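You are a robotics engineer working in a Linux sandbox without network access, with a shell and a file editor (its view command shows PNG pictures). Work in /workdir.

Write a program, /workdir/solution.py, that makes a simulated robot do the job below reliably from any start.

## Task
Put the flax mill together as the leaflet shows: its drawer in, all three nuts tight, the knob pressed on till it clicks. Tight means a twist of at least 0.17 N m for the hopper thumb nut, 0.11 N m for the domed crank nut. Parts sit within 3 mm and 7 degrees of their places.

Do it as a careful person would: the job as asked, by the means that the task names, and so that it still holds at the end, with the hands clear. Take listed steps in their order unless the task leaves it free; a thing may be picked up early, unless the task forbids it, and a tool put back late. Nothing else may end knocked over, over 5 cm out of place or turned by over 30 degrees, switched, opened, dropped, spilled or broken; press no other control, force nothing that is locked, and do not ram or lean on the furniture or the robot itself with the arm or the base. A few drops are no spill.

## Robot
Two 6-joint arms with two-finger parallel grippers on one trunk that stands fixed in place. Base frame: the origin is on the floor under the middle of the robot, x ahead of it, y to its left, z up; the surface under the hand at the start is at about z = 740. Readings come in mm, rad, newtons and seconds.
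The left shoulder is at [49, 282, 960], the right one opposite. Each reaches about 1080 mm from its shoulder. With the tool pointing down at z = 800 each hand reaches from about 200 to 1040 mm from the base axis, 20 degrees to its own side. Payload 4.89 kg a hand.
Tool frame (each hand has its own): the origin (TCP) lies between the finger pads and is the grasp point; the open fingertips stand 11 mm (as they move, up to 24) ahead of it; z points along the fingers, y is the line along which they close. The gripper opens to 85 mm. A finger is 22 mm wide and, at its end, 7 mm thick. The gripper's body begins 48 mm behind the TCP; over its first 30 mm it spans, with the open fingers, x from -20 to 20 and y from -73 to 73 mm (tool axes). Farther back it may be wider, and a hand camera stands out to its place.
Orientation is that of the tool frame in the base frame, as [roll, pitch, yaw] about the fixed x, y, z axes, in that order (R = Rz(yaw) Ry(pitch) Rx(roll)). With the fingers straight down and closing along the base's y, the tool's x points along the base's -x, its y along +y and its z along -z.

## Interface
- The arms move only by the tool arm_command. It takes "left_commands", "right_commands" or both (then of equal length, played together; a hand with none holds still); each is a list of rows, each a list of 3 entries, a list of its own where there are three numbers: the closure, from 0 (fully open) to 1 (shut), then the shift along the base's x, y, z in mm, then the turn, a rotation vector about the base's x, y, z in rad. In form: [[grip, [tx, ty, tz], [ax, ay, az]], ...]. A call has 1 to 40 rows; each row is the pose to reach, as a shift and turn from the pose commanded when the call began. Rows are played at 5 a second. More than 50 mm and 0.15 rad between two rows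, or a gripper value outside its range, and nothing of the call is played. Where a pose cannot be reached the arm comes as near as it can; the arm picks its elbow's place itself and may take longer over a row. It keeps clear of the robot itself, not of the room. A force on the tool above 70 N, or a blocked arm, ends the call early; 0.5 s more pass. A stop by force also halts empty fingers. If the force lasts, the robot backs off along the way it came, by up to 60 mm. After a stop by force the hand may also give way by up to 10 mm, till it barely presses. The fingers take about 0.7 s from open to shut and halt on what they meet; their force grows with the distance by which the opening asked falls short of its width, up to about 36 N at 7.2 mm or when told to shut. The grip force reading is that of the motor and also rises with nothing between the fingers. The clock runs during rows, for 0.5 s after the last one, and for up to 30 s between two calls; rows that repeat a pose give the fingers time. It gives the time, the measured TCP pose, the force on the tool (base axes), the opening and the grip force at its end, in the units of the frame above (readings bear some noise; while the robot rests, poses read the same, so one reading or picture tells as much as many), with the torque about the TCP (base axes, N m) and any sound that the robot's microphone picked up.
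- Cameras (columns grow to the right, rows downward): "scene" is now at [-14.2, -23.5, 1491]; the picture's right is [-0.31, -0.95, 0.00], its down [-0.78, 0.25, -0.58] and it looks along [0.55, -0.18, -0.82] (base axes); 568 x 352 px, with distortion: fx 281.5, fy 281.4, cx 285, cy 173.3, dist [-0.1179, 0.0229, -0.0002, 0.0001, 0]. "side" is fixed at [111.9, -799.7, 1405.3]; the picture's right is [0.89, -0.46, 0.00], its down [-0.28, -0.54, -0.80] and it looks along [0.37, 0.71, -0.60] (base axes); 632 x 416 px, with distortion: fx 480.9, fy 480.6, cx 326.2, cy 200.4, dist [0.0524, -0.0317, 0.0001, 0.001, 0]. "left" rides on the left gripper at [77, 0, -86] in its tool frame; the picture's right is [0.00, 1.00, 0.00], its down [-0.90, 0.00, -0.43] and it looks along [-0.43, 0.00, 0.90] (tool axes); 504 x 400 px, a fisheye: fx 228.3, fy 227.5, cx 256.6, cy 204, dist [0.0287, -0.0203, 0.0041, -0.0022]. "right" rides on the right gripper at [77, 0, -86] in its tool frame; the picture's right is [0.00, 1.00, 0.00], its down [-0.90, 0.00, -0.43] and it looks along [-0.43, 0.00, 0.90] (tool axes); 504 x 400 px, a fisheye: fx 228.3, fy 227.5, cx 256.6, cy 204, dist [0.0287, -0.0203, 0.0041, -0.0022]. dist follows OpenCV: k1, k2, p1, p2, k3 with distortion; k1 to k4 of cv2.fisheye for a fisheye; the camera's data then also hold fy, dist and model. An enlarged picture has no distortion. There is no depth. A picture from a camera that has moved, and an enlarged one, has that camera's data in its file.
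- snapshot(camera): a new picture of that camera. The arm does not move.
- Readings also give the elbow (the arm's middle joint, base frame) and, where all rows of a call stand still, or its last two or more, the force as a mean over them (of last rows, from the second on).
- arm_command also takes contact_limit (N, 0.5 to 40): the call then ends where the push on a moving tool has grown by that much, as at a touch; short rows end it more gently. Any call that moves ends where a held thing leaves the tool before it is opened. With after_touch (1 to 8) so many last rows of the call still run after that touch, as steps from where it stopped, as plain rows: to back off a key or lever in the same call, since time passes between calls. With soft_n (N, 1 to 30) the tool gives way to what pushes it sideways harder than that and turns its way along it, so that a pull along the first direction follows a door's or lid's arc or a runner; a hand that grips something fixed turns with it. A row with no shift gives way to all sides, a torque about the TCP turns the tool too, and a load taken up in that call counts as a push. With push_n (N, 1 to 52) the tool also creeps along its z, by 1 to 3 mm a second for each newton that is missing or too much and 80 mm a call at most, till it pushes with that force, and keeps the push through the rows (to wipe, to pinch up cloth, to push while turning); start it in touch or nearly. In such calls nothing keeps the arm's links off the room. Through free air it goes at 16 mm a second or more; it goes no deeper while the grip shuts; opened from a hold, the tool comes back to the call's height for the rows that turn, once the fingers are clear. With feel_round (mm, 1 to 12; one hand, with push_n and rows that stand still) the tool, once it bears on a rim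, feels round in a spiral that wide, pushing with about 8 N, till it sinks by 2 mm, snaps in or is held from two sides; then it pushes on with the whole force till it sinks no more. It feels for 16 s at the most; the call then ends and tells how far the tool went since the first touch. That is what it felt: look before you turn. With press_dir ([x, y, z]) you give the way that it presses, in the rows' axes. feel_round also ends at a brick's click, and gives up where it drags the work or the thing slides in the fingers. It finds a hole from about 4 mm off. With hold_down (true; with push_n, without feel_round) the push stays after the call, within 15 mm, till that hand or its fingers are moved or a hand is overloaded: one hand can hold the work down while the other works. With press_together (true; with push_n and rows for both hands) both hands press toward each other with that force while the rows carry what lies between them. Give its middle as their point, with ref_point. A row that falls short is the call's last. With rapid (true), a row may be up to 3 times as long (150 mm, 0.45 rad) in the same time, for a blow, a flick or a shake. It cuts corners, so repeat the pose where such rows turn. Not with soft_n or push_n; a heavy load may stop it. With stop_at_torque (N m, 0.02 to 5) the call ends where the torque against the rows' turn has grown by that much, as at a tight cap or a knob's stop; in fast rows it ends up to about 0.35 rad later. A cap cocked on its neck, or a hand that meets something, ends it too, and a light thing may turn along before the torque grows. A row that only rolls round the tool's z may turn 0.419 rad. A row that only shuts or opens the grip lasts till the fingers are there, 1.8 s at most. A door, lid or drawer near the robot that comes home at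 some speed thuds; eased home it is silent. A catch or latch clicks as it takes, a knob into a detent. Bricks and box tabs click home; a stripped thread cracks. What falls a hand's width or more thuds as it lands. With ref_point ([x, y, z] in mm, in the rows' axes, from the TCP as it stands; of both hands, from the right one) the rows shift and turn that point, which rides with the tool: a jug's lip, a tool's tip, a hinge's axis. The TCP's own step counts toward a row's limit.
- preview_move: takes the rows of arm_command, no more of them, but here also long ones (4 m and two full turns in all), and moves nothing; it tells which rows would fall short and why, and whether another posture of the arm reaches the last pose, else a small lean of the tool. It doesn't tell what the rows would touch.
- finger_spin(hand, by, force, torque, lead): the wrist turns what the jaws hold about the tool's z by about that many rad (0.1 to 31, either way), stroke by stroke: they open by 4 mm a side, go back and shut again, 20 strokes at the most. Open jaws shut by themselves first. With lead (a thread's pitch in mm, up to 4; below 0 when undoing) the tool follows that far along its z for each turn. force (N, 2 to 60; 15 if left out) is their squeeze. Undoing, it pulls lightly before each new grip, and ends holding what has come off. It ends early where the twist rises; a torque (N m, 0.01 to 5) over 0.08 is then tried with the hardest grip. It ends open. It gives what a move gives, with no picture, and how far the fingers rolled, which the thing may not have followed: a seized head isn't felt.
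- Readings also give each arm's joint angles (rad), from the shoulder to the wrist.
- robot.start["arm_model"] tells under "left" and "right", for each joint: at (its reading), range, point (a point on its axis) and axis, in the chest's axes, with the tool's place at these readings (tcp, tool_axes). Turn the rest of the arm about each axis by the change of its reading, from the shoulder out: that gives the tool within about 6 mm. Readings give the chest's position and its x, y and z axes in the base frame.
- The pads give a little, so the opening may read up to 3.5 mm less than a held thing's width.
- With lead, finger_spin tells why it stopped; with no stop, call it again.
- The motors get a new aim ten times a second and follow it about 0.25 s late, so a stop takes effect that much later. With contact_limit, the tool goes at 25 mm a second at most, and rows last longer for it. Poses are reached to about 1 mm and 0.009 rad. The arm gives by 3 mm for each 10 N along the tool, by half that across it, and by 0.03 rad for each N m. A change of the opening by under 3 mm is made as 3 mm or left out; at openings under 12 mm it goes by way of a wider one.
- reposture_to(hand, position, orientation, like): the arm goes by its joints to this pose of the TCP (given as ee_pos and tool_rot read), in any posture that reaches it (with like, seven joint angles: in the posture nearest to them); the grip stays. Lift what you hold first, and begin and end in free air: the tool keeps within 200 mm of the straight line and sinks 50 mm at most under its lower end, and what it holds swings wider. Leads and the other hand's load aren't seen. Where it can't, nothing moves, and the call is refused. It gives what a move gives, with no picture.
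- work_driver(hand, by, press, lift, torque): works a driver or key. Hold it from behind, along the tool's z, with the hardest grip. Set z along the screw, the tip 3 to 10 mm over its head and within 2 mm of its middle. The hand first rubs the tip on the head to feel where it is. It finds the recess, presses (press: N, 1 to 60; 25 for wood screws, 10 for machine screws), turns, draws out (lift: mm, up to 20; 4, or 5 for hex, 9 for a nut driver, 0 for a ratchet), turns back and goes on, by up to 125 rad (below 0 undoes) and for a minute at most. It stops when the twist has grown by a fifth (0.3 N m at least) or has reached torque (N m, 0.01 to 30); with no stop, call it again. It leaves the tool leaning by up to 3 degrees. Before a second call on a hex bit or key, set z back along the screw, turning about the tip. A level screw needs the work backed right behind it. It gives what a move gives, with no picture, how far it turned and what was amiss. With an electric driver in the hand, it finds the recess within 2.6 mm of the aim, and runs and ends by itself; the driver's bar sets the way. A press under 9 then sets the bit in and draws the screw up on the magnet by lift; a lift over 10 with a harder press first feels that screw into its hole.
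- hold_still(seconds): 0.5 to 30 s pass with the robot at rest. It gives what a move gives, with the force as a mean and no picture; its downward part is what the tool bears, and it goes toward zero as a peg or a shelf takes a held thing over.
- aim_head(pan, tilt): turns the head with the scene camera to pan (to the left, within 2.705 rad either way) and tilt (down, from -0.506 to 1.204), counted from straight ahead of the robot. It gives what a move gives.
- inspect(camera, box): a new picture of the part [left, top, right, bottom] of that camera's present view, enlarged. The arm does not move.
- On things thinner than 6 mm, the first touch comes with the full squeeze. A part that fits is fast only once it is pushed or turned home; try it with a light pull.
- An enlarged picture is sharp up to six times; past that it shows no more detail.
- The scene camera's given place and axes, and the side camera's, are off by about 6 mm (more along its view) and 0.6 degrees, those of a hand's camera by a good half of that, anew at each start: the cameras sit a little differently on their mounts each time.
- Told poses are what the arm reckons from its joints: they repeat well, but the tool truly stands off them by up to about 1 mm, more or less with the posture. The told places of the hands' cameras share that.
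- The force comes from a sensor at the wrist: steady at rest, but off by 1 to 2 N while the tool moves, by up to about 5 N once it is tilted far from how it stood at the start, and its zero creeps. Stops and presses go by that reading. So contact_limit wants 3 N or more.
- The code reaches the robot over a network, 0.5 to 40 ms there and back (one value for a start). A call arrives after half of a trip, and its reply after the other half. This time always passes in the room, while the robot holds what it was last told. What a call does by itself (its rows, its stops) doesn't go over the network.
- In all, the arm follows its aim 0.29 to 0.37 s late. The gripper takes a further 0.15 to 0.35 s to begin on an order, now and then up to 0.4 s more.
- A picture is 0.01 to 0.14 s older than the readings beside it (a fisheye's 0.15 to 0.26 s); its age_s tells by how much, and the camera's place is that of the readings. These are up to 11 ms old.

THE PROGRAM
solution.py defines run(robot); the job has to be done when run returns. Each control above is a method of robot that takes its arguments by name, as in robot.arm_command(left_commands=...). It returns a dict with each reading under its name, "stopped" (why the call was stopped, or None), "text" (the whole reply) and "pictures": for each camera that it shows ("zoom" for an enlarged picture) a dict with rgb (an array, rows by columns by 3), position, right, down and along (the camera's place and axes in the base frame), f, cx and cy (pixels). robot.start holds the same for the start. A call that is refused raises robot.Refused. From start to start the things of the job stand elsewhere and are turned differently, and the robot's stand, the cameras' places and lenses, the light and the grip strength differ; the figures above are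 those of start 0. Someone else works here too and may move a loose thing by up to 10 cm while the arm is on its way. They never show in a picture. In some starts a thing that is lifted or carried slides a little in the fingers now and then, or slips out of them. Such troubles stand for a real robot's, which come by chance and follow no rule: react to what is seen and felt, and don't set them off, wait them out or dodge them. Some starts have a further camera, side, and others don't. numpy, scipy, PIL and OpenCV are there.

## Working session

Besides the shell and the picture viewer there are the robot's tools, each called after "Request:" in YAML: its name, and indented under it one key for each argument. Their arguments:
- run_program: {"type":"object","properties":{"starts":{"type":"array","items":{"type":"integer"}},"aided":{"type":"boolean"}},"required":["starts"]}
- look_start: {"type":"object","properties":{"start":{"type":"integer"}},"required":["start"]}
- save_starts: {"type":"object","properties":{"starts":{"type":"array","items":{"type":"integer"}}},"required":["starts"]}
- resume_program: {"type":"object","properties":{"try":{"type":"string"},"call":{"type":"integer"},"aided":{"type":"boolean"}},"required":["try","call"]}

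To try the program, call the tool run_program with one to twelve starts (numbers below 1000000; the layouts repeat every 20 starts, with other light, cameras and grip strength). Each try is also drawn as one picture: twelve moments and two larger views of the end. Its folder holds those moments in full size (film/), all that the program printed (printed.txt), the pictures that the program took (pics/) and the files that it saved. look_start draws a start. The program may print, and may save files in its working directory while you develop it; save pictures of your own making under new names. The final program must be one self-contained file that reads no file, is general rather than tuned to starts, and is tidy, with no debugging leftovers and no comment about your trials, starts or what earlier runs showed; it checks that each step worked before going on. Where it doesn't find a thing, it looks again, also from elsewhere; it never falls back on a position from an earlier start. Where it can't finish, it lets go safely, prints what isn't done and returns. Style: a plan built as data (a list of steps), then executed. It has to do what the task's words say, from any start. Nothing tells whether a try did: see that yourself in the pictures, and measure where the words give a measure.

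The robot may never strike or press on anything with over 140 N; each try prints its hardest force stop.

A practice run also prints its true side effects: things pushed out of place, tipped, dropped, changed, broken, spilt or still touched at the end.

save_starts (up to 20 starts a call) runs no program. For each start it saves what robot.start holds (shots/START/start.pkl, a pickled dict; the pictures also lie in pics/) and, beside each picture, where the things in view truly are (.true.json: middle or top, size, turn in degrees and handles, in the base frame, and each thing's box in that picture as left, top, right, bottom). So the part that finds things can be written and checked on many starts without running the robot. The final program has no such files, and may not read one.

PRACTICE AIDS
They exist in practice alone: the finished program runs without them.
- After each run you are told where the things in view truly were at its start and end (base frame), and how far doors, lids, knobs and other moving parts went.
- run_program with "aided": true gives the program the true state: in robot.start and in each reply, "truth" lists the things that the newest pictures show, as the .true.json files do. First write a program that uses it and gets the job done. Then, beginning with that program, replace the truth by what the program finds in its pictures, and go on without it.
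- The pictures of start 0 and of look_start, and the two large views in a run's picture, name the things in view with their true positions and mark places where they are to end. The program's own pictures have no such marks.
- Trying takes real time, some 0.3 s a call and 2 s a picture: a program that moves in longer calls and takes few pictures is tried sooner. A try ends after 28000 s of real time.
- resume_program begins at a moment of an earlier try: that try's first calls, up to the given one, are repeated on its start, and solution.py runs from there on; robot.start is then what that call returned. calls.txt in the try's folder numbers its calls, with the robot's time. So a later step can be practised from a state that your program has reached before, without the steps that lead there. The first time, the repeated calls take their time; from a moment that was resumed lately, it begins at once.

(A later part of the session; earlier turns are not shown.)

Request:
run_program:
  starts: [0,2,4,5,7,8,9,13,17,19]
  aided: true

```text
start 0: the program ran to its end; ended at 148 s after 87 calls; force stops 0; side effects: none; picture: runs/020_start0/film.png
truly, at the start (base frame, mm): mill body middle [581.0, -113.0, 789.0], turned 111.0 degrees; burr ring middle [439.0, -100.0, 751.0], turned 149.0 degrees; burr spindle middle [714.0, 131.0, 792.0], turned 139.0 degrees; mill hopper middle [624.0, 77.0, 766.0], turned -89.0 degrees; flanged bush middle [409.0, -244.0, 751.0], turned -62.0 degrees; hopper cover middle [448.0, -457.0, 744.0], turned -62.0 degrees; spacer collar middle [401.0, 0.0, 745.0], turned 43.0 degrees; mill crank middle [639.0, -258.0, 752.0], turned -149.0 degrees; meal drawer middle [482.0, 165.0, 761.0], turned -62.0 degrees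; hopper thumb nut middle [518.0, 19.0, 747.0], turned -58.0 degrees; hopper thumb nut middle [551.0, -262.0, 747.0], turned -152.0 degrees; domed crank nut middle [489.0, -350.0, 749.0], turned -130.0 degrees; crank knob middle [676.0, -381.0, 756.0], turned 52.0 degrees
truly, at the end (base frame, mm): mill body middle [581.0, -113.0, 789.0], turned 111.0 degrees; burr ring middle [439.0, -100.0, 751.0], turned 149.0 degrees; burr spindle middle [714.0, 131.0, 792.0], turned 139.0 degrees; mill hopper middle [624.0, 77.0, 766.0], turned -89.0 degrees; flanged bush middle [409.0, -244.0, 751.0], turned -62.0 degrees; hopper cover middle [448.0, -457.0, 744.0], turned -62.0 degrees; spacer collar middle [401.0, 0.0, 745.0], turned 43.0 degrees; mill crank middle [639.0, -258.0, 752.0], turned -149.0 degrees; meal drawer middle [482.0, 165.0, 761.0], turned -62.0 degrees; hopper thumb nut middle [518.0, 19.0, 747.0], turned -58.0 degrees; hopper thumb nut middle [551.0, -262.0, 747.0], turned -152.0 degrees; domed crank nut middle [489.0, -350.0, 749.0], turned -130.0 degrees; crank knob middle [676.0, -381.0, 756.0], turned 52.0 degrees; leaflet middle [864.0, -156.0, 873.0], turned -90.0 degrees
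#39 Trying to slide the drawer into its slot: there is no room for the fingers at the drawer.
#63 Trying to slide the drawer into its slot: there is no room for the fingers at the drawer.
#87 Trying to slide the drawer into its slot: there is no room for the fingers at the drawer.
#87 Not done: slide the drawer into its slot; push the drawer home; seat the burr ring; stand the spindle in the ring; put the hopper on; start the first thumb nut; tighten the first thumb nut; start the second thumb nut; tighten the second thumb nut; put the flanged bush in; put the cover on; put the spacer collar on; put the crank on; start the domed nut; tighten the domed nut; set the knob on its pin; press the knob till it clicks; take the hands away.
last step 1 calls 87 clock 147.6

start 2: the program ran to its end; ended at 435 s after 247 calls; force stops 0; side effects: mill top is still touched; picture: runs/020_start2/film.png
truly, at the start (base frame, mm): mill body middle [542.0, -43.0, 789.0], turned -101.0 degrees; burr ring middle [342.0, 68.0, 751.0], turned 4.0 degrees; burr spindle middle [323.0, 243.0, 792.0], turned -47.0 degrees; mill hopper middle [558.0, 248.0, 766.0], turned 116.0 degrees; flanged bush middle [370.0, -117.0, 751.0], turned 85.0 degrees; hopper cover middle [592.0, -298.0, 744.0], turned -55.0 degrees; spacer collar middle [416.0, 120.0, 745.0], turned 174.0 degrees; mill crank middle [333.0, -293.0, 752.0], turned 96.0 degrees; meal drawer middle [403.0, 237.0, 761.0], turned 179.0 degrees; hopper thumb nut middle [391.0, -234.0, 747.0], turned 118.0 degrees; hopper thumb nut middle [382.0, -393.0, 747.0], turned 95.0 degrees; domed crank nut middle [361.0, -38.0, 749.0], turned -177.0 degrees; crank knob middle [407.0, -2.0, 756.0], turned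 -78.0 degrees; leaflet middle [767.0, -179.0, 873.0], turned -93.0 degrees
truly, at the end (base frame, mm): mill body middle [543.0, -43.0, 789.0], turned -101.0 degrees; burr ring middle [542.0, -42.0, 819.0], turned -98.0 degrees; burr spindle middle [543.0, -42.0, 860.0], turned -37.0 degrees; mill hopper middle [543.0, -42.0, 846.0], turned 79.0 degrees; flanged bush middle [543.0, -42.0, 871.0], turned 89.0 degrees; hopper cover middle [543.0, -43.0, 876.0], turned -36.0 degrees; spacer collar middle [543.0, -42.0, 887.0], turned 146.0 degrees; mill crank middle [512.0, -19.0, 899.0], turned 143.0 degrees; meal drawer middle [523.0, -39.0, 773.0], turned -101.0 degrees; hopper thumb nut middle [555.0, 22.0, 839.0], turned -147.0 degrees; hopper thumb nut middle [531.0, -107.0, 839.0], turned 39.0 degrees; domed crank nut middle [542.0, -42.0, 917.0], turned -37.0 degrees; crank knob middle [301.0, 0.0, 756.0], turned -78.0 degrees; leaflet middle [767.0, -179.0, 873.0], turned -93.0 degrees
last step 14 calls 247 clock 434.8

start 4: the program ran to its end; ended at 494 s after 272 calls; force stops 0; side effects: mill top is still touched; picture: runs/020_start4/film.png
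truly, at the start (base frame, mm): mill body middle [499.0, -182.0, 789.0], turned -173.0 degrees; burr ring middle [271.0, 37.0, 751.0], turned 92.0 degrees; burr spindle middle [331.0, 264.0, 792.0], turned 44.0 degrees; mill hopper middle [461.0, 294.0, 766.0], turned -130.0 degrees; flanged bush middle [330.0, -165.0, 751.0], turned 112.0 degrees; hopper cover middle [252.0, -78.0, 744.0], turned 170.0 degrees; spacer collar middle [279.0, 105.0, 745.0], turned -167.0 degrees; mill crank middle [320.0, -52.0, 752.0], turned -78.0 degrees; meal drawer middle [537.0, 56.0, 761.0], turned 109.0 degrees; hopper thumb nut middle [335.0, -300.0, 747.0], turned 101.0 degrees; hopper thumb nut middle [568.0, -297.0, 747.0], turned -41.0 degrees; domed crank nut middle [519.0, -28.0, 749.0], turned -71.0 degrees; crank knob middle [420.0, 34.0, 756.0], turned 9.0 degrees; leaflet middle [738.0, -28.0, 873.0], turned -95.0 degrees
truly, at the end (base frame, mm): mill body middle [499.0, -182.0, 789.0], turned -173.0 degrees; burr ring middle [499.0, -183.0, 819.0], turned 6.0 degrees; burr spindle middle [499.0, -182.0, 860.0], turned 39.0 degrees; mill hopper middle [499.0, -182.0, 846.0], turned -173.0 degrees; flanged bush middle [499.0, -182.0, 871.0], turned 105.0 degrees; hopper cover middle [499.0, -182.0, 876.0], turned 146.0 degrees; spacer collar middle [499.0, -182.0, 887.0], turned 155.0 degrees; mill crank middle [475.0, -152.0, 899.0], turned 129.0 degrees; meal drawer middle [497.0, -163.0, 773.0], turned -173.0 degrees; hopper thumb nut middle [434.0, -190.0, 839.0], turned 137.0 degrees; hopper thumb nut middle [565.0, -175.0, 839.0], turned -64.0 degrees; domed crank nut middle [498.0, -181.0, 917.0], turned 84.0 degrees; crank knob middle [420.0, 34.0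, 756.0], turned 9.0 degrees; leaflet middle [738.0, -28.0, 873.0], turned -95.0 degrees
#63 Trying to slide the drawer into its slot: the mill is not where it was.
last step 14 calls 272 clock 493.9

start 5: the program did not end by itself; ended at 143 s after 109 calls; force stops 0; side effects: none; picture: runs/020_start5/film.png
truly, at the start (base frame, mm): mill body middle [323.0, -27.0, 789.0], turned 155.0 degrees; burr ring middle [247.0, 317.0, 751.0], turned -12.0 degrees; burr spindle middle [406.0, 326.0, 792.0], turned 88.0 degrees; mill hopper middle [501.0, 284.0, 766.0], turned 87.0 degrees; flanged bush middle [242.0, -311.0, 751.0], turned 17.0 degrees; hopper cover middle [390.0, -228.0, 744.0], turned -29.0 degrees; spacer collar middle [453.0, 80.0, 745.0], turned 9.0 degrees; mill crank middle [473.0, -32.0, 752.0], turned 61.0 degrees; meal drawer middle [282.0, 169.0, 761.0], turned -171.0 degrees; hopper thumb nut middle [289.0, -271.0, 747.0], turned 104.0 degrees; hopper thumb nut middle [550.0, -196.0, 747.0], turned -49.0 degrees; domed crank nut middle [550.0, -72.0, 749.0], turned -52.0 degrees; crank knob middle [455.0, -139.0, 756.0], turned 135.0 degrees; leaflet middle [723.0, 121.0, 873.0], turned -99.0 degrees
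truly, at the end (base frame, mm): mill body middle [322.0, -29.0, 789.0], turned 155.0 degrees; burr ring middle [247.0, 317.0, 751.0], turned -12.0 degrees; burr spindle middle [406.0, 326.0, 792.0], turned 88.0 degrees; mill hopper middle [501.0, 284.0, 766.0], turned 87.0 degrees; flanged bush middle [242.0, -311.0, 751.0], turned 17.0 degrees; hopper cover middle [390.0, -228.0, 744.0], turned -29.0 degrees; spacer collar middle [453.0, 80.0, 745.0], turned 9.0 degrees; mill crank middle [473.0, -32.0, 752.0], turned 61.0 degrees; meal drawer middle [330.0, -11.0, 773.0], turned 155.0 degrees; hopper thumb nut middle [289.0, -271.0, 747.0], turned 104.0 degrees; hopper thumb nut middle [550.0, -196.0, 747.0], turned -49.0 degrees; domed crank nut middle [550.0, -72.0, 749.0], turned -52.0 degrees; crank knob middle [455.0, -139.0, 756.0], turned 135.0 degrees; leaflet middle [723.0, 121.0, 873.0], turned -99.0 degrees
#87 Trying to seat the burr ring: there is no room for the fingers at the ring.

start 7: the program ran to its end; ended at 125 s after 87 calls; force stops 0; side effects: none; picture: runs/020_start7/film.png
truly, at the start (base frame, mm): mill body middle [514.0, -50.0, 789.0], turned 95.0 degrees; burr ring middle [260.0, 188.0, 751.0], turned 162.0 degrees; burr spindle middle [369.0, 39.0, 792.0], turned -159.0 degrees; mill hopper middle [425.0, 181.0, 766.0], turned -99.0 degrees; flanged bush middle [363.0, -255.0, 751.0], turned -13.0 degrees; hopper cover middle [451.0, -302.0, 744.0], turned 7.0 degrees; spacer collar middle [254.0, -192.0, 745.0], turned 88.0 degrees; mill crank middle [548.0, 210.0, 752.0], turned -48.0 degrees; meal drawer middle [273.0, 366.0, 761.0], turned -175.0 degrees; hopper thumb nut middle [371.0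, -151.0, 747.0], turned -29.0 degrees; hopper thumb nut middle [520.0, 137.0, 747.0], turned -15.0 degrees; domed crank nut middle [477.0, -176.0, 749.0], turned 35.0 degrees; crank knob middle [344.0, -17.0, 756.0], turned -156.0 degrees; leaflet middle [743.0, 64.0, 873.0], turned -91.0 degrees
truly, at the end (base frame, mm): mill body middle [514.0, -50.0, 789.0], turned 95.0 degrees; burr ring middle [260.0, 188.0, 751.0], turned 162.0 degrees; burr spindle middle [369.0, 39.0, 792.0], turned -159.0 degrees; mill hopper middle [425.0, 181.0, 766.0], turned -99.0 degrees; flanged bush middle [363.0, -255.0, 751.0], turned -13.0 degrees; hopper cover middle [451.0, -302.0, 744.0], turned 7.0 degrees; spacer collar middle [254.0, -192.0, 745.0], turned 88.0 degrees; mill crank middle [548.0, 210.0, 752.0], turned -48.0 degrees; meal drawer middle [273.0, 366.0, 761.0], turned -175.0 degrees; hopper thumb nut middle [371.0, -151.0, 747.0], turned -29.0 degrees; hopper thumb nut middle [520.0, 137.0, 747.0], turned -15.0 degrees; domed crank nut middle [477.0, -176.0, 749.0], turned 35.0 degrees; crank knob middle [344.0, -17.0, 756.0], turned -156.0 degrees; leaflet middle [743.0, 64.0, 873.0], turned -91.0 degrees
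#39 Trying to slide the drawer into its slot: there is no room for the fingers at the drawer.
#63 Trying to slide the drawer into its slot: there is no room for the fingers at the drawer.
#87 Trying to slide the drawer into its slot: there is no room for the fingers at the drawer.
#87 Not done: slide the drawer into its slot; push the drawer home; seat the burr ring; stand the spindle in the ring; put the hopper on; start the first thumb nut; tighten the first thumb nut; start the second thumb nut; tighten the second thumb nut; put the flanged bush in; put the cover on; put the spacer collar on; put the crank on; start the domed nut; tighten the domed nut; set the knob on its pin; press the knob till it clicks; take the hands away.
last step 1 calls 87 clock 125.0

start 8: the program ran to its end; ended at 490 s after 283 calls; force stops 0; side effects: none; picture: runs/020_start8/film.png
truly, at the start (base frame, mm): mill body middle [461.0, -45.0, 789.0], turned -88.0 degrees; burr ring middle [497.0, 94.0, 751.0], turned 173.0 degrees; burr spindle middle [437.0, -182.0, 792.0], turned 161.0 degrees; mill hopper middle [497.0, 253.0, 766.0], turned 93.0 degrees; flanged bush middle [505.0, -246.0, 751.0], turned -16.0 degrees; hopper cover middle [269.0, -111.0, 744.0], turned -143.0 degrees; spacer collar middle [577.0, -327.0, 745.0], turned 50.0 degrees; mill crank middle [261.0, -312.0, 752.0], turned -75.0 degrees; meal drawer middle [356.0, 173.0, 761.0], turned 14.0 degrees; hopper thumb nut middle [374.0, -104.0, 747.0], turned -52.0 degrees; hopper thumb nut middle [345.0, -51.0, 747.0], turned 34.0 degrees; domed crank nut middle [412.0, -278.0, 749.0], turned -1.0 degrees; crank knob middle [573.0, -122.0, 756.0], turned 153.0 degrees; leaflet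 middle [753.0, -45.0, 873.0], turned -92.0 degrees
truly, at the end (base frame, mm): mill body middle [462.0, -45.0, 789.0], turned -88.0 degrees; burr ring middle [462.0, -45.0, 819.0], turned 92.0 degrees; burr spindle middle [462.0, -45.0, 860.0], turned 131.0 degrees; mill hopper middle [462.0, -46.0, 846.0], turned 92.0 degrees; flanged bush middle [462.0, -45.0, 871.0], turned 2.0 degrees; hopper cover middle [462.0, -45.0, 876.0], turned -170.0 degrees; spacer collar middle [462.0, -45.0, 887.0], turned 82.0 degrees; mill crank middle [261.0, -312.0, 752.0], turned -75.0 degrees; meal drawer middle [442.0, -45.0, 773.0], turned -88.0 degrees; hopper thumb nut middle [459.0, 21.0, 839.0], turned -123.0 degrees; hopper thumb nut middle [465.0, -111.0, 839.0], turned -158.0 degrees; domed crank nut middle [412.0, -278.0, 749.0], turned -1.0 degrees; crank knob middle [573.0, -122.0, 756.0], turned 153.0 degrees; leaflet middle [753.0, -45.0, 873.0], turned -92.0 degrees
#235 Trying to put the crank on: there is no room for the fingers at the crank.
#259 Trying to put the crank on: there is no room for the fingers at the crank.
#283 Trying to put the crank on: there is no room for the fingers at the crank.
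#283 Not done: put the crank on; start the domed nut; tighten the domed nut; set the knob on its pin; press the knob till it clicks; take the hands away.
last step 13 calls 283 clock 490.1

start 9: the program ran to its end; ended at 766 s after 383 calls; force stops 0; side effects: mill top is still touched; picture: runs/020_start9/film.png
truly, at the start (base frame, mm): mill body middle [707.0, -12.0, 789.0], turned -88.0 degrees; burr ring middle [762.0, 185.0, 751.0], turned -82.0 degrees; burr spindle middle [576.0, -246.0, 792.0], turned -12.0 degrees; mill hopper middle [773.0, 323.0, 766.0], turned -159.0 degrees; flanged bush middle [581.0, -138.0, 751.0], turned 132.0 degrees; hopper cover middle [590.0, 57.0, 744.0], turned 29.0 degrees; spacer collar middle [790.0, -206.0, 745.0], turned 95.0 degrees; mill crank middle [512.0, -329.0, 752.0], turned 147.0 degrees; meal drawer middle [581.0, 224.0, 761.0], turned -43.0 degrees; hopper thumb nut middle [627.0, -346.0, 747.0], turned -7.0 degrees; hopper thumb nut middle [501.0, 114.0, 747.0], turned 74.0 degrees; domed crank nut middle [589.0, -296.0, 749.0], turned -56.0 degrees; crank knob middle [803.0, 25.0, 756.0], turned 169.0 degrees
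truly, at the end (base frame, mm): mill body middle [707.0, -12.0, 789.0], turned -88.0 degrees; burr ring middle [707.0, -12.0, 819.0], turned -88.0 degrees; burr spindle middle [707.0, -11.0, 860.0], turned 12.0 degrees; mill hopper middle [707.0, -11.0, 846.0], turned 92.0 degrees; flanged bush middle [707.0, -11.0, 871.0], turned 156.0 degrees; hopper cover middle [706.0, -11.0, 876.0], turned 16.0 degrees; spacer collar middle [707.0, -11.0, 887.0], turned 96.0 degrees; mill crank middle [699.0, 25.0, 900.0], turned 102.0 degrees; meal drawer middle [687.0, -12.0, 773.0], turned -88.0 degrees; hopper thumb nut middle [710.0, -78.0, 839.0], turned -63.0 degrees; hopper thumb nut middle [704.0, 54.0, 839.0], turned 69.0 degrees; domed crank nut middle [707.0, -14.0, 921.0], turned 106.0 degrees; crank knob middle [803.0, 25.0, 756.0], turned 169.0 degrees; leaflet middle [967.0, 12.0, 873.0], turned -92.0 degrees
#102 Trying to stand the spindle in the ring: the spindle sits askew in the fingers.
#267 Trying to start the domed nut: the domed nut has left the fingers.
#323 Trying to start the domed nut: the domed nut does not go down to its place.
#383 Trying to start the domed nut: the domed nut does not go down to its place.
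#383 Not done: start the domed nut; tighten the domed nut; set the knob on its pin; press the knob till it clicks; take the hands away.
last step 14 calls 383 clock 766.4

start 13: the program ran to its end; ended at 737 s after 404 calls; force stops 0; side effects: mill top is still touched; picture: runs/020_start13/film.png
truly, at the start (base frame, mm): mill body middle [566.0, 18.0, 789.0], turned -169.0 degrees; burr ring middle [420.0, 150.0, 751.0], turned 86.0 degrees; burr spindle middle [447.0, 260.0, 792.0], turned -66.0 degrees; mill hopper middle [551.0, 274.0, 766.0], turned -106.0 degrees; flanged bush middle [337.0, 153.0, 751.0], turned -91.0 degrees; hopper cover middle [406.0, -49.0, 744.0], turned -15.0 degrees; spacer collar middle [508.0, 157.0, 745.0], turned -153.0 degrees; mill crank middle [690.0, -156.0, 752.0], turned 83.0 degrees; meal drawer middle [591.0, 499.0, 761.0], turned 125.0 degrees; hopper thumb nut middle [400.0, -263.0, 747.0], turned -94.0 degrees; hopper thumb nut middle [585.0, 137.0, 747.0], turned 22.0 degrees; domed crank nut middle [445.0, -191.0, 749.0], turned -53.0 degrees; crank knob middle [520.0, -213.0, 756.0], turned 92.0 degrees; leaflet middle [809.0, 158.0, 873.0], turned -96.0 degrees
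truly, at the end (base frame, mm): mill body middle [566.0, 17.0, 789.0], turned -169.0 degrees; burr ring middle [566.0, 17.0, 819.0], turned -169.0 degrees; burr spindle middle [566.0, 18.0, 860.0], turned -40.0 degrees; mill hopper middle [566.0, 18.0, 846.0], turned -169.0 degrees; flanged bush middle [566.0, 18.0, 871.0], turned -94.0 degrees; hopper cover middle [566.0, 18.0, 876.0], turned -64.0 degrees; spacer collar middle [566.0, 18.0, 887.0], turned -154.0 degrees; mill crank middle [538.0, 42.0, 900.0], turned 140.0 degrees; meal drawer middle [563.0, 37.0, 773.0], turned -169.0 degrees; hopper thumb nut middle [502.0, 5.0, 839.0], turned -51.0 degrees; hopper thumb nut middle [631.0, 30.0, 839.0], turned 63.0 degrees; domed crank nut middle [566.0, 18.0, 917.0], turned 123.0 degrees; crank knob middle [520.0, -213.0, 756.0], turned 92.0 degrees; leaflet middle [809.0, 158.0, 873.0], turned -96.0 degrees
#145 Trying to seat the burr ring: the ring does not go down to its place.
#202 Trying to stand the spindle in the ring: the spindle sits askew in the fingers.
#283 Trying to start the second thumb nut: the thumb nut is not where it was.
last step 14 calls 404 clock 736.8

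start 17: the program ran to its end; ended at 486 s after 251 calls; force stops 0; side effects: mill top is still touched; picture: runs/020_start17/film.png
truly, at the start (base frame, mm): mill body middle [578.0, -45.0, 789.0], turned 93.0 degrees; burr ring middle [717.0, 79.0, 751.0], turned -97.0 degrees; burr spindle middle [509.0, 71.0, 792.0], turned 104.0 degrees; mill hopper middle [643.0, 208.0, 766.0], turned -103.0 degrees; flanged bush middle [594.0, -358.0, 751.0], turned -138.0 degrees; hopper cover middle [568.0, -213.0, 744.0], turned -110.0 degrees; spacer collar middle [391.0, -26.0, 745.0], turned -120.0 degrees; mill crank middle [440.0, -2.0, 752.0], turned 95.0 degrees; meal drawer middle [401.0, 277.0, 761.0], turned 8.0 degrees; hopper thumb nut middle [555.0, 119.0, 747.0], turned -15.0 degrees; hopper thumb nut middle [403.0, -186.0, 747.0], turned -119.0 degrees; domed crank nut middle [401.0, -271.0, 749.0], turned 16.0 degrees; crank knob middle [474.0, -201.0, 756.0], turned 87.0 degrees; leaflet middle [866.0, 54.0, 873.0], turned -91.0 degrees
truly, at the end (base frame, mm): mill body middle [576.0, -46.0, 789.0], turned 92.0 degrees; burr ring middle [576.0, -46.0, 819.0], turned -88.0 degrees; burr spindle middle [575.0, -46.0, 860.0], turned 46.0 degrees; mill hopper middle [575.0, -45.0, 846.0], turned -88.0 degrees; flanged bush middle [575.0, -46.0, 871.0], turned -86.0 degrees; hopper cover middle [575.0, -45.0, 876.0], turned -92.0 degrees; spacer collar middle [575.0, -46.0, 887.0], turned -116.0 degrees; mill crank middle [548.0, -19.0, 900.0], turned 136.0 degrees; meal drawer middle [596.0, -46.0, 773.0], turned 92.0 degrees; hopper thumb nut middle [573.0, 20.0, 839.0], turned -43.0 degrees; hopper thumb nut middle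 [579.0, -112.0, 839.0], turned 168.0 degrees; domed crank nut middle [575.0, -45.0, 917.0], turned -176.0 degrees; crank knob middle [474.0, -201.0, 756.0], turned 87.0 degrees; leaflet middle [866.0, 54.0, 873.0], turned -91.0 degrees
#39 Trying to slide the drawer into its slot: there is no room for the fingers at the drawer.
last step 14 calls 251 clock 486.4

start 19: the program ran to its end; ended at 645 s after 371 calls; force stops 0; side effects: mill top is still touched; picture: runs/020_start19/film.png
truly, at the start (base frame, mm): mill body middle [365.0, 181.0, 789.0], turned 172.0 degrees; burr ring middle [606.0, 64.0, 751.0], turned -58.0 degrees; burr spindle middle [440.0, 32.0, 792.0], turned -147.0 degrees; mill hopper middle [520.0, 323.0, 766.0], turned -89.0 degrees; flanged bush middle [461.0, -109.0, 751.0], turned -79.0 degrees; hopper cover middle [365.0, -217.0, 744.0], turned -125.0 degrees; spacer collar middle [593.0, -128.0, 745.0], turned 59.0 degrees; mill crank middle [333.0, 17.0, 752.0], turned 103.0 degrees; meal drawer middle [389.0, 323.0, 761.0], turned 109.0 degrees; hopper thumb nut middle [418.0, -127.0, 747.0], turned -19.0 degrees; hopper thumb nut middle [593.0, -236.0, 747.0], turned -122.0 degrees; domed crank nut middle [488.0, -37.0, 749.0], turned -146.0 degrees; crank knob middle [519.0, 47.0, 756.0], turned -99.0 degrees; leaflet middle [808.0, 11.0, 873.0], turned -89.0 degrees
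truly, at the end (base frame, mm): mill body middle [365.0, 178.0, 789.0], turned 172.0 degrees; burr ring middle [365.0, 179.0, 819.0], turned -7.0 degrees; burr spindle middle [366.0, 179.0, 860.0], turned -122.0 degrees; mill hopper middle [366.0, 179.0, 846.0], turned -8.0 degrees; flanged bush middle [366.0, 180.0, 871.0], turned -29.0 degrees; hopper cover middle [367.0, 180.0, 876.0], turned -157.0 degrees; spacer collar middle [367.0, 180.0, 887.0], turned 112.0 degrees; mill crank middle [284.0, 167.0, 827.0], turned -21.0 degrees; meal drawer middle [367.0, 198.0, 773.0], turned 172.0 degrees; hopper thumb nut middle [299.0, 188.0, 839.0], turned -7.0 degrees; hopper thumb nut middle [430.0, 169.0, 839.0], turned -115.0 degrees; domed crank nut middle [386.0, 123.0, 941.0], turned 179.0 degrees; crank knob middle [519.0, 47.0, 756.0], turned -99.0 degrees; leaflet middle [808.0, 11.0, 873.0], turned -89.0 degrees
#134 Trying to start the second thumb nut: the thumb nut is not where it was.
#235 Trying to put the crank on: the crank has left the fingers.
#295 Trying to start the domed nut: the mill is not where it was.
#333 Trying to start the domed nut: the mill is not where it was.
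#371 Trying to start the domed nut: the mill is not where it was.
#371 Not done: start the domed nut; tighten the domed nut; set the knob on its pin; press the knob till it clicks; take the hands away.
last step 14 calls 371 clock 644.8
```

```bash
cd /workdir; wc -l src/*.py dev/*.py; cat src/a_geometry.py src/b_parts.py
```

```text
   242 src/a_geometry.py
   147 src/b_parts.py
   308 src/c_vision.py
   140 src/d_hand.py
   289 src/e_bench.py
   455 src/f_job.py
    67 dev/b2.py
    47 dev/base.py
    17 dev/build.py
    24 dev/e1.py
    17 dev/e10.py
    20 dev/e11.py
    24 dev/e12.py
    23 dev/e13.py
    20 dev/e14.py
    17 dev/e15.py
    51 dev/e2.py
    31 dev/e3.py
    20 dev/e4.py
    18 dev/e5.py
    13 dev/e6.py
    19 dev/e7.py
    11 dev/e8.py
    19 dev/e9.py
    28 dev/layouts.py
    13 dev/lg.py
    15 dev/m1.py
    31 dev/m2.py
    17 dev/m3.py
    22 dev/m4.py
    13 dev/m5.py
    20 dev/m6.py
    20 dev/m7.py
    34 dev/m8.py
    16 dev/m9.py
   103 dev/meas.py
    11 dev/mont.py
    31 dev/off.py
    48 dev/pm.py
  1581 dev/prog.py
    32 dev/rec.py
   144 dev/shapes.py
    11 dev/sheet.py
    22 dev/t1.py
    20 dev/t2.py
    27 dev/t3.py
    13 dev/t4.py
    21 dev/t5.py
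   203 dev/tail.py
     6 dev/v1.py
    15 dev/v2.py
     9 dev/v3.py
    13 dev/v4.py
     5 dev/x_fast.py
     7 dev/x_prev.py
  4590 total
"""Puts the flax mill together as its leaflet shows.

Every part has a model made of simple solids. The models are matched to the edges in the hand
cameras' pictures, and they also tell what a hand would touch. Lengths are in mm, angles in rad.
"""
from copy import copy
from dataclasses import dataclass
from functools import lru_cache
from itertools import product

import cv2
import numpy as np
from numpy import pi
from numpy.linalg import inv, norm
from scipy.optimize import linear_sum_assignment
from scipy.spatial.transform import Rotation

TABLE = 740.0


# ---------------------------------------------------------------- poses

def pose(xyz=(0, 0, 0), yaw=0.0, rot=None):
    """A 4 x 4 pose from a place and either a turn about z or a rotation matrix."""
    out = np.eye(4)
    c, s = np.cos(yaw), np.sin(yaw)
    out[:3, :3] = [[c, -s, 0], [s, c, 0], [0, 0, 1]] if rot is None else rot
    out[:3, 3] = xyz
    return out


def shift(x=0.0, y=0.0, z=0.0):
    return pose([x, y, z])


def turn(x=0.0, y=0.0, z=0.0):
    return pose(rot=Rotation.from_rotvec([x, y, z]).as_matrix())


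def apply(frame, points):
    return np.asarray(points, float) @ frame[:3, :3].T + frame[:3, 3]


def carried(frame, rows):
    """Rows of a point and some directions, moved by a pose."""
    rows = rows @ frame[:3, :3].T
    rows[:, 0] += frame[:3, 3]
    return rows


def unit(v):
    return v / (norm(v, axis=-1, keepdims=True) + 1e-12)


def wrap(angle, period=2 * pi):
    return (angle + period / 2) % period - period / 2


def yaw_of(frame):
    return np.arctan2(-frame[0, 1], frame[1, 1])


def tilt_of(frame):
    return np.arccos(np.clip(frame[2, 2], -1, 1))


def turn_about(frame, angle, point=(0, 0, 0)):
    """A pose turned about the upright through one of its own points."""
    centre = shift(*apply(frame, point))
    return centre @ turn(z=angle) @ inv(centre) @ frame


def apart(a, b):
    """How far two poses lie from each other, seen from above."""
    return norm(a[:2, 3] - b[:2, 3])


DOWN = turn(y=pi)


# ---------------------------------------------------------------- solids

class Solid:
    """A piece of a shape. A hollow one is cut out of the pieces before it in its group.
    Trust is how well its edges mark its place in a picture: rounded ones do so poorly."""

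    def __init__(self, colour, frame, hollow, trust):
        self.colour, self.frame, self.back = colour, frame, inv(frame)
        self.hollow, self.trust, self.group = hollow, trust, 0

    def placed(self, frame, group):
        other = copy(self)
        other.frame, other.back, other.group = frame @ self.frame, inv(frame @ self.frame), group
        return other

    def outline(self, eye):
        return np.zeros((0, 2, 3))


class Lathe(Solid):
    """A solid of revolution, given by its (radius, height) corners from the bottom up.

    A corner with a third entry is smooth: it shows only where it is the outline."""

    def __init__(self, colour, corners, frame=np.eye(4), hollow=False, trust=1.0):
        super().__init__(colour, frame, hollow, trust)
        self.r, self.z = np.array([c[:2] for c in corners], float).T
        self.sharp = [len(c) == 2 for c in corners]

    def gap(self, points):
        x, y, z = np.moveaxis(apply(self.back, points), -1, 0)
        ends = np.maximum(self.z[0] - z, z - self.z[-1])
        return np.maximum(np.hypot(x, y) - np.interp(z, self.z, self.r), ends)

    def edges(self):
        """Rows of point, tangent and the normals of the two faces there, and which are sharp."""
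        dr, dz = np.diff(np.r_[0, self.r, 0]), np.diff(np.r_[self.z[0], self.z, self.z[-1]])
        rows, sharp = [], []
        for k, (r, z) in enumerate(zip(self.r, self.z)):
            a = np.linspace(0, 2 * pi, 4 * int(3.5 + r * 0.6), endpoint=False) + 0.03
            c, s, one = np.cos(a), np.sin(a), np.ones(len(a))
            faces = [np.c_[dz[j] * c, dz[j] * s, -dr[j] * one] for j in (k, k + 1)]
            rows.append(np.stack([np.c_[r * c, r * s, z * one], np.c_[-s, c, 0 * one]] + faces, 1))
            sharp += [self.sharp[k]] * len(a)
        return np.vstack(rows), np.array(sharp)

    def outline(self, eye):
        """Rows of point and tangent where the sides turn away from an eye."""
        e = apply(self.back, eye)
        away, bearing = max(np.hypot(e[0], e[1]), 1e-6), np.arctan2(e[1], e[0])
        rows = [super().outline(eye)]
        for r0, z0, dr, dz in zip(self.r, self.z, np.diff(self.r), np.diff(self.z)):
            c = (dz * r0 - dr * (z0 - e[2])) / (max(dz, 1e-6) * away)
            if abs(c) < 1 and dz > 1.5 and not self.hollow:
                n = int(np.hypot(dr, dz) * away / norm(e) / 1.5) + 1
                t = (np.arange(n)[:, None] + 0.5) / n
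                for a in (bearing + np.arccos(c), bearing - np.arccos(c)):
                    side = np.array([dr * np.cos(a), dr * np.sin(a), dz])
                    foot = np.array([r0 * np.cos(a), r0 * np.sin(a), z0])
                    rows.append(np.stack([foot + t * side, 0 * t + unit(side)], 1))
        return np.vstack(rows)


class Block(Solid):
    """A box, given by its spans along x, y and z."""

    def __init__(self, colour, x, y, z, frame=np.eye(4), hollow=False, trust=1.0):
        super().__init__(colour, frame, hollow, trust)
        self.low, self.high = np.array([x, y, z], float).T

    def gap(self, points):
        p = apply(self.back, points)
        out = np.maximum(self.low - p, p - self.high)
        return np.maximum(np.maximum(out[..., 0], out[..., 1]), out[..., 2])

    def edges(self):
        rows, size, axis = [], self.high - self.low, np.eye(3)
        for k, a, b in product(range(3), (0, 1), (0, 1)):
            n = int(np.sqrt(size[k] * 5)) + 1
            t = np.outer((np.arange(n) + 1) / (n + 1), axis[k]) + a * axis[k - 1] + b * axis[k - 2]
            directions = axis[k], axis[k - 1] * (a - 0.5), axis[k - 2] * (b - 0.5)
            rows.append(np.stack([self.low + t * size] + [0 * t + d for d in directions], 1))
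        rows = np.vstack(rows)
        return rows, np.ones(len(rows), bool)


class Shape:
    """Solids added to, or hollowed out of, each other. It looks the same after a turn by period."""

    def __init__(self, *solids, period=0.0):
        self.solids, self.period = solids, period
        edges = [s.edges() for s in solids]
        rows = np.vstack([carried(s.frame, e[0]) for s, e in zip(solids, edges)])
        sharp = np.concatenate([e[1] for e in edges])
        owner = np.repeat(np.arange(len(solids)), [len(e[1]) for e in edges])
        u = unit(np.cross(rows[:, 1], [0.31, 0.47, 0.83]))
        a = np.arange(16)[:, None, None] * pi / 8
        filled = self.contains(rows[:, 0] + 0.15 * (np.cos(a) * u + np.sin(a) * np.cross(rows[:, 1], u))).sum(0)
        real = (filled > 0) & (filled < 16) & (~sharp | (abs(filled - 8) > 1))
        self.rows, self.sharp, self.owner = rows[real], sharp[real], owner[real]
        self.trust = np.array([s.trust for s in solids])
        self.points = self.rows[:, 0]
        self.low, self.high = self.points.min(0), self.points.max(0)
        self.middle = (self.low + self.high) / 2
        self.radius = norm((self.points - self.middle)[:, :2], axis=1).max()

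    def contains(self, points):
        inside = {s.group: False for s in self.solids}
        for s in self.solids:
            within = s.gap(points) <= 0
            inside[s.group] = inside[s.group] & ~within if s.hollow else inside[s.group] | within
        return np.any(list(inside.values()), axis=0)

    def near(self, points, margin):
        """Which points lie within a margin of the box round the shape."""
        return np.all((points > self.low - margin) & (points < self.high + margin), axis=-1)

    def gap(self, points, enough):
        """How near the points come to the shape, its hollows filled; at most enough."""
        points = points[self.near(points, enough)]
        return min(s.gap(points).min(initial=enough) for s in self.solids if not s.hollow)

    def edges(self, eye):
        """Rows of point and tangent of what would be an edge to an eye, and each row's solid."""
        facing = np.einsum('nk,nfk->nf', eye - self.points, self.rows[:, 2:]) > 0
        shown = (self.sharp | (facing[:, 0] != facing[:, 1])) & (self.trust[self.owner] > 0)
        outlines = [carried(s.frame, s.outline(eye)) for s in self.solids]
        owner = np.repeat(np.arange(len(outlines)), [len(o) for o in outlines])
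        return np.vstack([self.rows[shown, :2]] + outlines), np.r_[self.owner[shown], owner]


def joined(bodies, period=2 * pi):
    """One shape out of (shape, pose) pairs."""
    return Shape(*[s.placed(frame, k) for k, (shape, frame) in enumerate(bodies) for s in shape.solids], period=period)


RAY = np.r_[0.9, 1.6, 2.5:12:1.5, 12:40:2.5, 40:260:4]


def visible(points, eye, bodies):
    """Which of the points an eye sees past the (shape, pose) pairs."""
    seen = np.ones(len(points), bool)
    for shape, frame in bodies:
        back = inv(frame)
        local = apply(back, points[seen])
        probes = local[:, None] + RAY[:, None] * unit(apply(back, eye) - local)[:, None]
        hit = shape.near(probes, 1.0)
        if hit.any():
            hit[hit] = shape.contains(probes[hit])
            seen[seen] = ~hit.any(1)
    return seen


def clearance(movers, bodies, enough=15.0):
    """The least gap between two lists of (shape, pose) pairs; at most enough."""
    least = enough
    for (a, frame_a), (b, frame_b) in product(movers, bodies):
        size = (norm(a.high - a.low) + norm(b.high - b.low)) / 2
        if norm(apply(frame_a, a.middle) - apply(frame_b, b.middle)) < size + least:
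            least = b.gap(apply(inv(frame_b) @ frame_a, a.points), least)
            least = a.gap(apply(inv(frame_a) @ frame_b, b.points), least)
    return least


# ---------------------------------------------------------------- the things on the table

def bore(colour, radius, chamfer, top, bottom=0.5):
    return Lathe(colour, [(radius, bottom - 1, 0), (radius, bottom + 0.02), (radius, top - chamfer),
                          (radius + chamfer, top), (radius + chamfer, top + 1, 0)], hollow=True)


def stud(x):
    return Lathe('steel', [(2.9, 79, 0), (2.9, 98, 0), (2, 99)], shift(x))


STUDS = (-66, 66)
CRANK_ARM = 72.0
BODY = (Block('wood', (-82, 82), (-52, 52), (0, 77.5), trust=0.1),
        Block('wood', (-79.5, 79.5), (-49.5, 49.5), (70, 80), trust=0),
        Lathe('wood', [(22.6, 68, 0), (22.6, 78.9, 0), (23.7, 80), (23.7, 81, 0)], hollow=True),
        Block('wood', (-6.05, 6.05), (-28.3, 28.3), (68, 80), hollow=True),
        *[Lathe('wood', [(3.33, 60, 0), (3.33, 68)], shift(x, y), True) for x, y in product((-9.45, 9.45), repeat=2)],
        Lathe('steel', [(4, 67, 0), (4, 75.6, 0), (2.63, 77)]),
        *map(stud, STUDS))
LEAN = 0.349

SHAPES = {
    'leaflet': Shape(
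        Block('paper', (0, 3), (-210, 210), (0, 282), turn(y=LEAN)),
        Block('paper', (-3, 0), (-210, 210), (0, 282), shift(193) @ turn(y=-LEAN)), period=2 * pi),
    'body': Shape(*BODY, period=pi),
    'drawer': Shape(
        Block('wood', (-28, 28), (0, 92), (0.3, 36)),
        Block('wood', (-23.9, 23.9), (4.4, 87), (4, 36), hollow=True),
        Block('brown', (-33.7, 33.7), (-9, 0), (0.3, 42.5), trust=0.2),
        Lathe('brass', [(4.5, 8, 0), (4.5, 18, 0), (8.8, 18.01), (8.8, 25.6), (6, 28, 0)],
              shift(z=21) @ turn(x=pi / 2)), period=2 * pi),
    'hopper': Shape(
        Lathe('green', [(29, 0.3, 0), (29, 51, 0), (28, 52, 0)]),
        Block('green', (-78, 78), (-12.8, 12.8), (0.3, 5.1)),
        Lathe('green', [(26.5, -1, 0), (26.5, 52), (26.5, 53, 0)], hollow=True),
        Block('green', (-2, 2), (-27, 27), (44, 50.8)),
        Lathe('green', [(11.5, 40, 0), (11.5, 51.3), (10.8, 52, 0)]),
        bore('green', 7.4, 0.8, 52, 40),
        *[Lathe('green', [(3.75, -1, 0), (3.75, 5.1)], shift(x), True) for x in STUDS], period=pi),
    'cover': Shape(Lathe('wood', [(29, 0.5, 0), (29, 7.8), (27.8, 9)]), bore('wood', 11.6, 1.25, 9)),
    'crank': Shape(
        Lathe('green', [(11.5, 0.3, 0), (11.5, 8.5, 0)]),
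        Lathe('green', [(9.7, 0.3, 0), (9.7, 8.5, 0)], shift(CRANK_ARM)),
        Block('green', (0, CRANK_ARM), (-7.3, 0), (0.3, 8.5), turn(z=0.02)),
        Block('green', (0, CRANK_ARM), (0, 7.3), (0.3, 8.5), turn(z=-0.02)),
        Block('green', (-3.83, 3.83), (-3.83, 3.83), (0, 8.5), hollow=True),
        Lathe('steel', [(3.45, 7.5, 0), (3.45, 24, 0), (2.4, 25)], shift(CRANK_ARM)), period=2 * pi),
    'ring': Shape(
        Lathe('steel', [(21.9, 0.5, 0), (21.9, 21, 0), (20.9, 22)]),
        *[Block('steel', (-4.5, 4.5), (20, 27.3), (0.5, 11.2), turn(z=yaw)) for yaw in (0, pi)],
        Lathe('steel', [(15, -1, 0), (15, 0.52), (18.3, 22), (18.3, 23, 0)], hollow=True), period=pi),
    'spindle': Shape(
        Lathe('steel', [(13.9, 0.3, 0), (13.9, 2, 0), (7.75, 22, 0), (5, 22.01, 0), (5, 84)]),
        Block('steel', (-3.3, 3.3), (-3.3, 3.3), (81, 93)),
        Lathe('steel', [(3, 92, 0), (3, 103, 0), (2.05, 104)]), period=pi / 2),
    'knob': Shape(Lathe('brown', [(9.9, 1.7, 0), (9.9, 3.8, 0), (7.7, 7.9, 0), (10.5, 13, 0), (13.8, 17.2, 0),
                                  (13.8, 26, 0), (11.1, 30.7, 0), (5.5, 32.6, 0)])),
    'collar': Shape(Lathe('steel', [(12.9, 0.5, 0), (12.9, 10, 0), (12.7, 11)]), bore('steel', 5.42, 0.84, 11)),
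    'thumb nut': Shape(
        Lathe('brass', [(7, 0.5, 0), (7, 5, 0), (11, 5.01, 0), (11, 13, 0), (10.65, 14)]),
        bore('brass', 3.3, 0.8, 14)),
    'bush': Shape(
        Lathe('brass', [(6.75, 0.5, 0), (6.75, 9.6, 0), (10.9, 9.61, 0), (10.9, 20.24), (10.14, 21)]),
        bore('brass', 5.32, 0.8, 21)),
    'domed nut': Shape(Lathe('brass', [(8, 0.3, 0), (8, 1.8, 0), (11.6, 2.1, 0), (11.6, 12.6, 0), (8, 16.5, 0),
                                       (3, 18, 0)])),
}
SLOT = Shape(Block('wood', (-29.2, 29.2), (-52.3, -52), (12, 50)))
LANE = Shape(Block('', (-36, 36), (-177, -53), (10, 60)),
             Block('', (-52, 52), (-148, -60), (20, 60)),
             Block('', (-72, 72), (-156, -60), (58, 140)))
BRASS = ('thumb nut', 'bush', 'domed nut')


def fingertip(opening):
    """How far the fingertips stand ahead of the TCP."""
    return np.sqrt(57.15 ** 2 - (opening / 2 - 5.5) ** 2) - 32.75


@lru_cache(None)
def fingers(opening):
    """The fingers in the tool frame, at an opening in whole mm."""
    y, z = opening / 2, fingertip(opening)
    spans = [((-11, 11), (y, y + 7.5), (z - 14, z)),
             ((-12, 12), (y, y + 15), (z - 38, z - 14)),
             ((-19, 19), (y + 2, y + 33), (z - 62, z - 36)),
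             ((-20, 20), (20, max(67, y + 33)), (-85, z - 62))]
    return Shape(*[Block('', *span, side) for span in spans for side in (turn(), turn(z=pi))])


WRIST = Shape(Block('', (-20, 20), (-45, 45), (-100, -48)),
              Block('', (-54, 66), (-38, 38), (-170, -100)),
              Block('', (66, 101), (-22, 22), (-115, -80)),
              Lathe('', [(60, -330), (60, -170)]))
LENS = shift(77, 0, -86) @ turn(z=pi / 2) @ turn(x=-0.445)


@dataclass(frozen=True)
class Grip:
    """How a part is held from above: the fingertips' height on it, its width there, the ways in
    which the fingers may close (0 is along its y) and the point between them."""
    tips: float
    width: float
    yaws: tuple = tuple(np.arange(24) * pi / 12)
    at: tuple = (0, 0)

    def tools(self):
        return [pose([*self.at, self.tips + fingertip(self.width)], yaw) @ DOWN for yaw in self.yaws]


GRIPS = {
    'body': Grip(70, 32.3, (0, pi), (0, 35.9)),
    'drawer': Grip(10, 56, (-pi / 2, pi / 2), (0, 14)),
    'ring': Grip(13.5, 42.3),
    'spindle': Grip(85.5, 6.6, tuple(np.arange(4) * pi / 2)),
    'hopper': Grip(34, 56, (0, pi)),
    'thumb nut': Grip(4.5, 22.4),
    'bush': Grip(11.5, 22),
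    'cover': Grip(1.8, 57.7),
    'collar': Grip(2, 26.2),
    'crank': Grip(1.5, 13.6, (0, pi), (26, 0)),
    'domed nut': Grip(3, 23.6),
    'knob': Grip(14, 27.6),
}


@dataclass(eq=False)
class Thing:
    kind: str
    frame: np.ndarray = None
    fitted: bool = False

    @property
    def shape(self):
        return SHAPES[self.kind]

    @property
    def middle(self):
        return apply(self.frame, self.shape.middle)

    @property
    def top(self):
        return apply(self.frame, self.shape.points)[:, 2].max()
```

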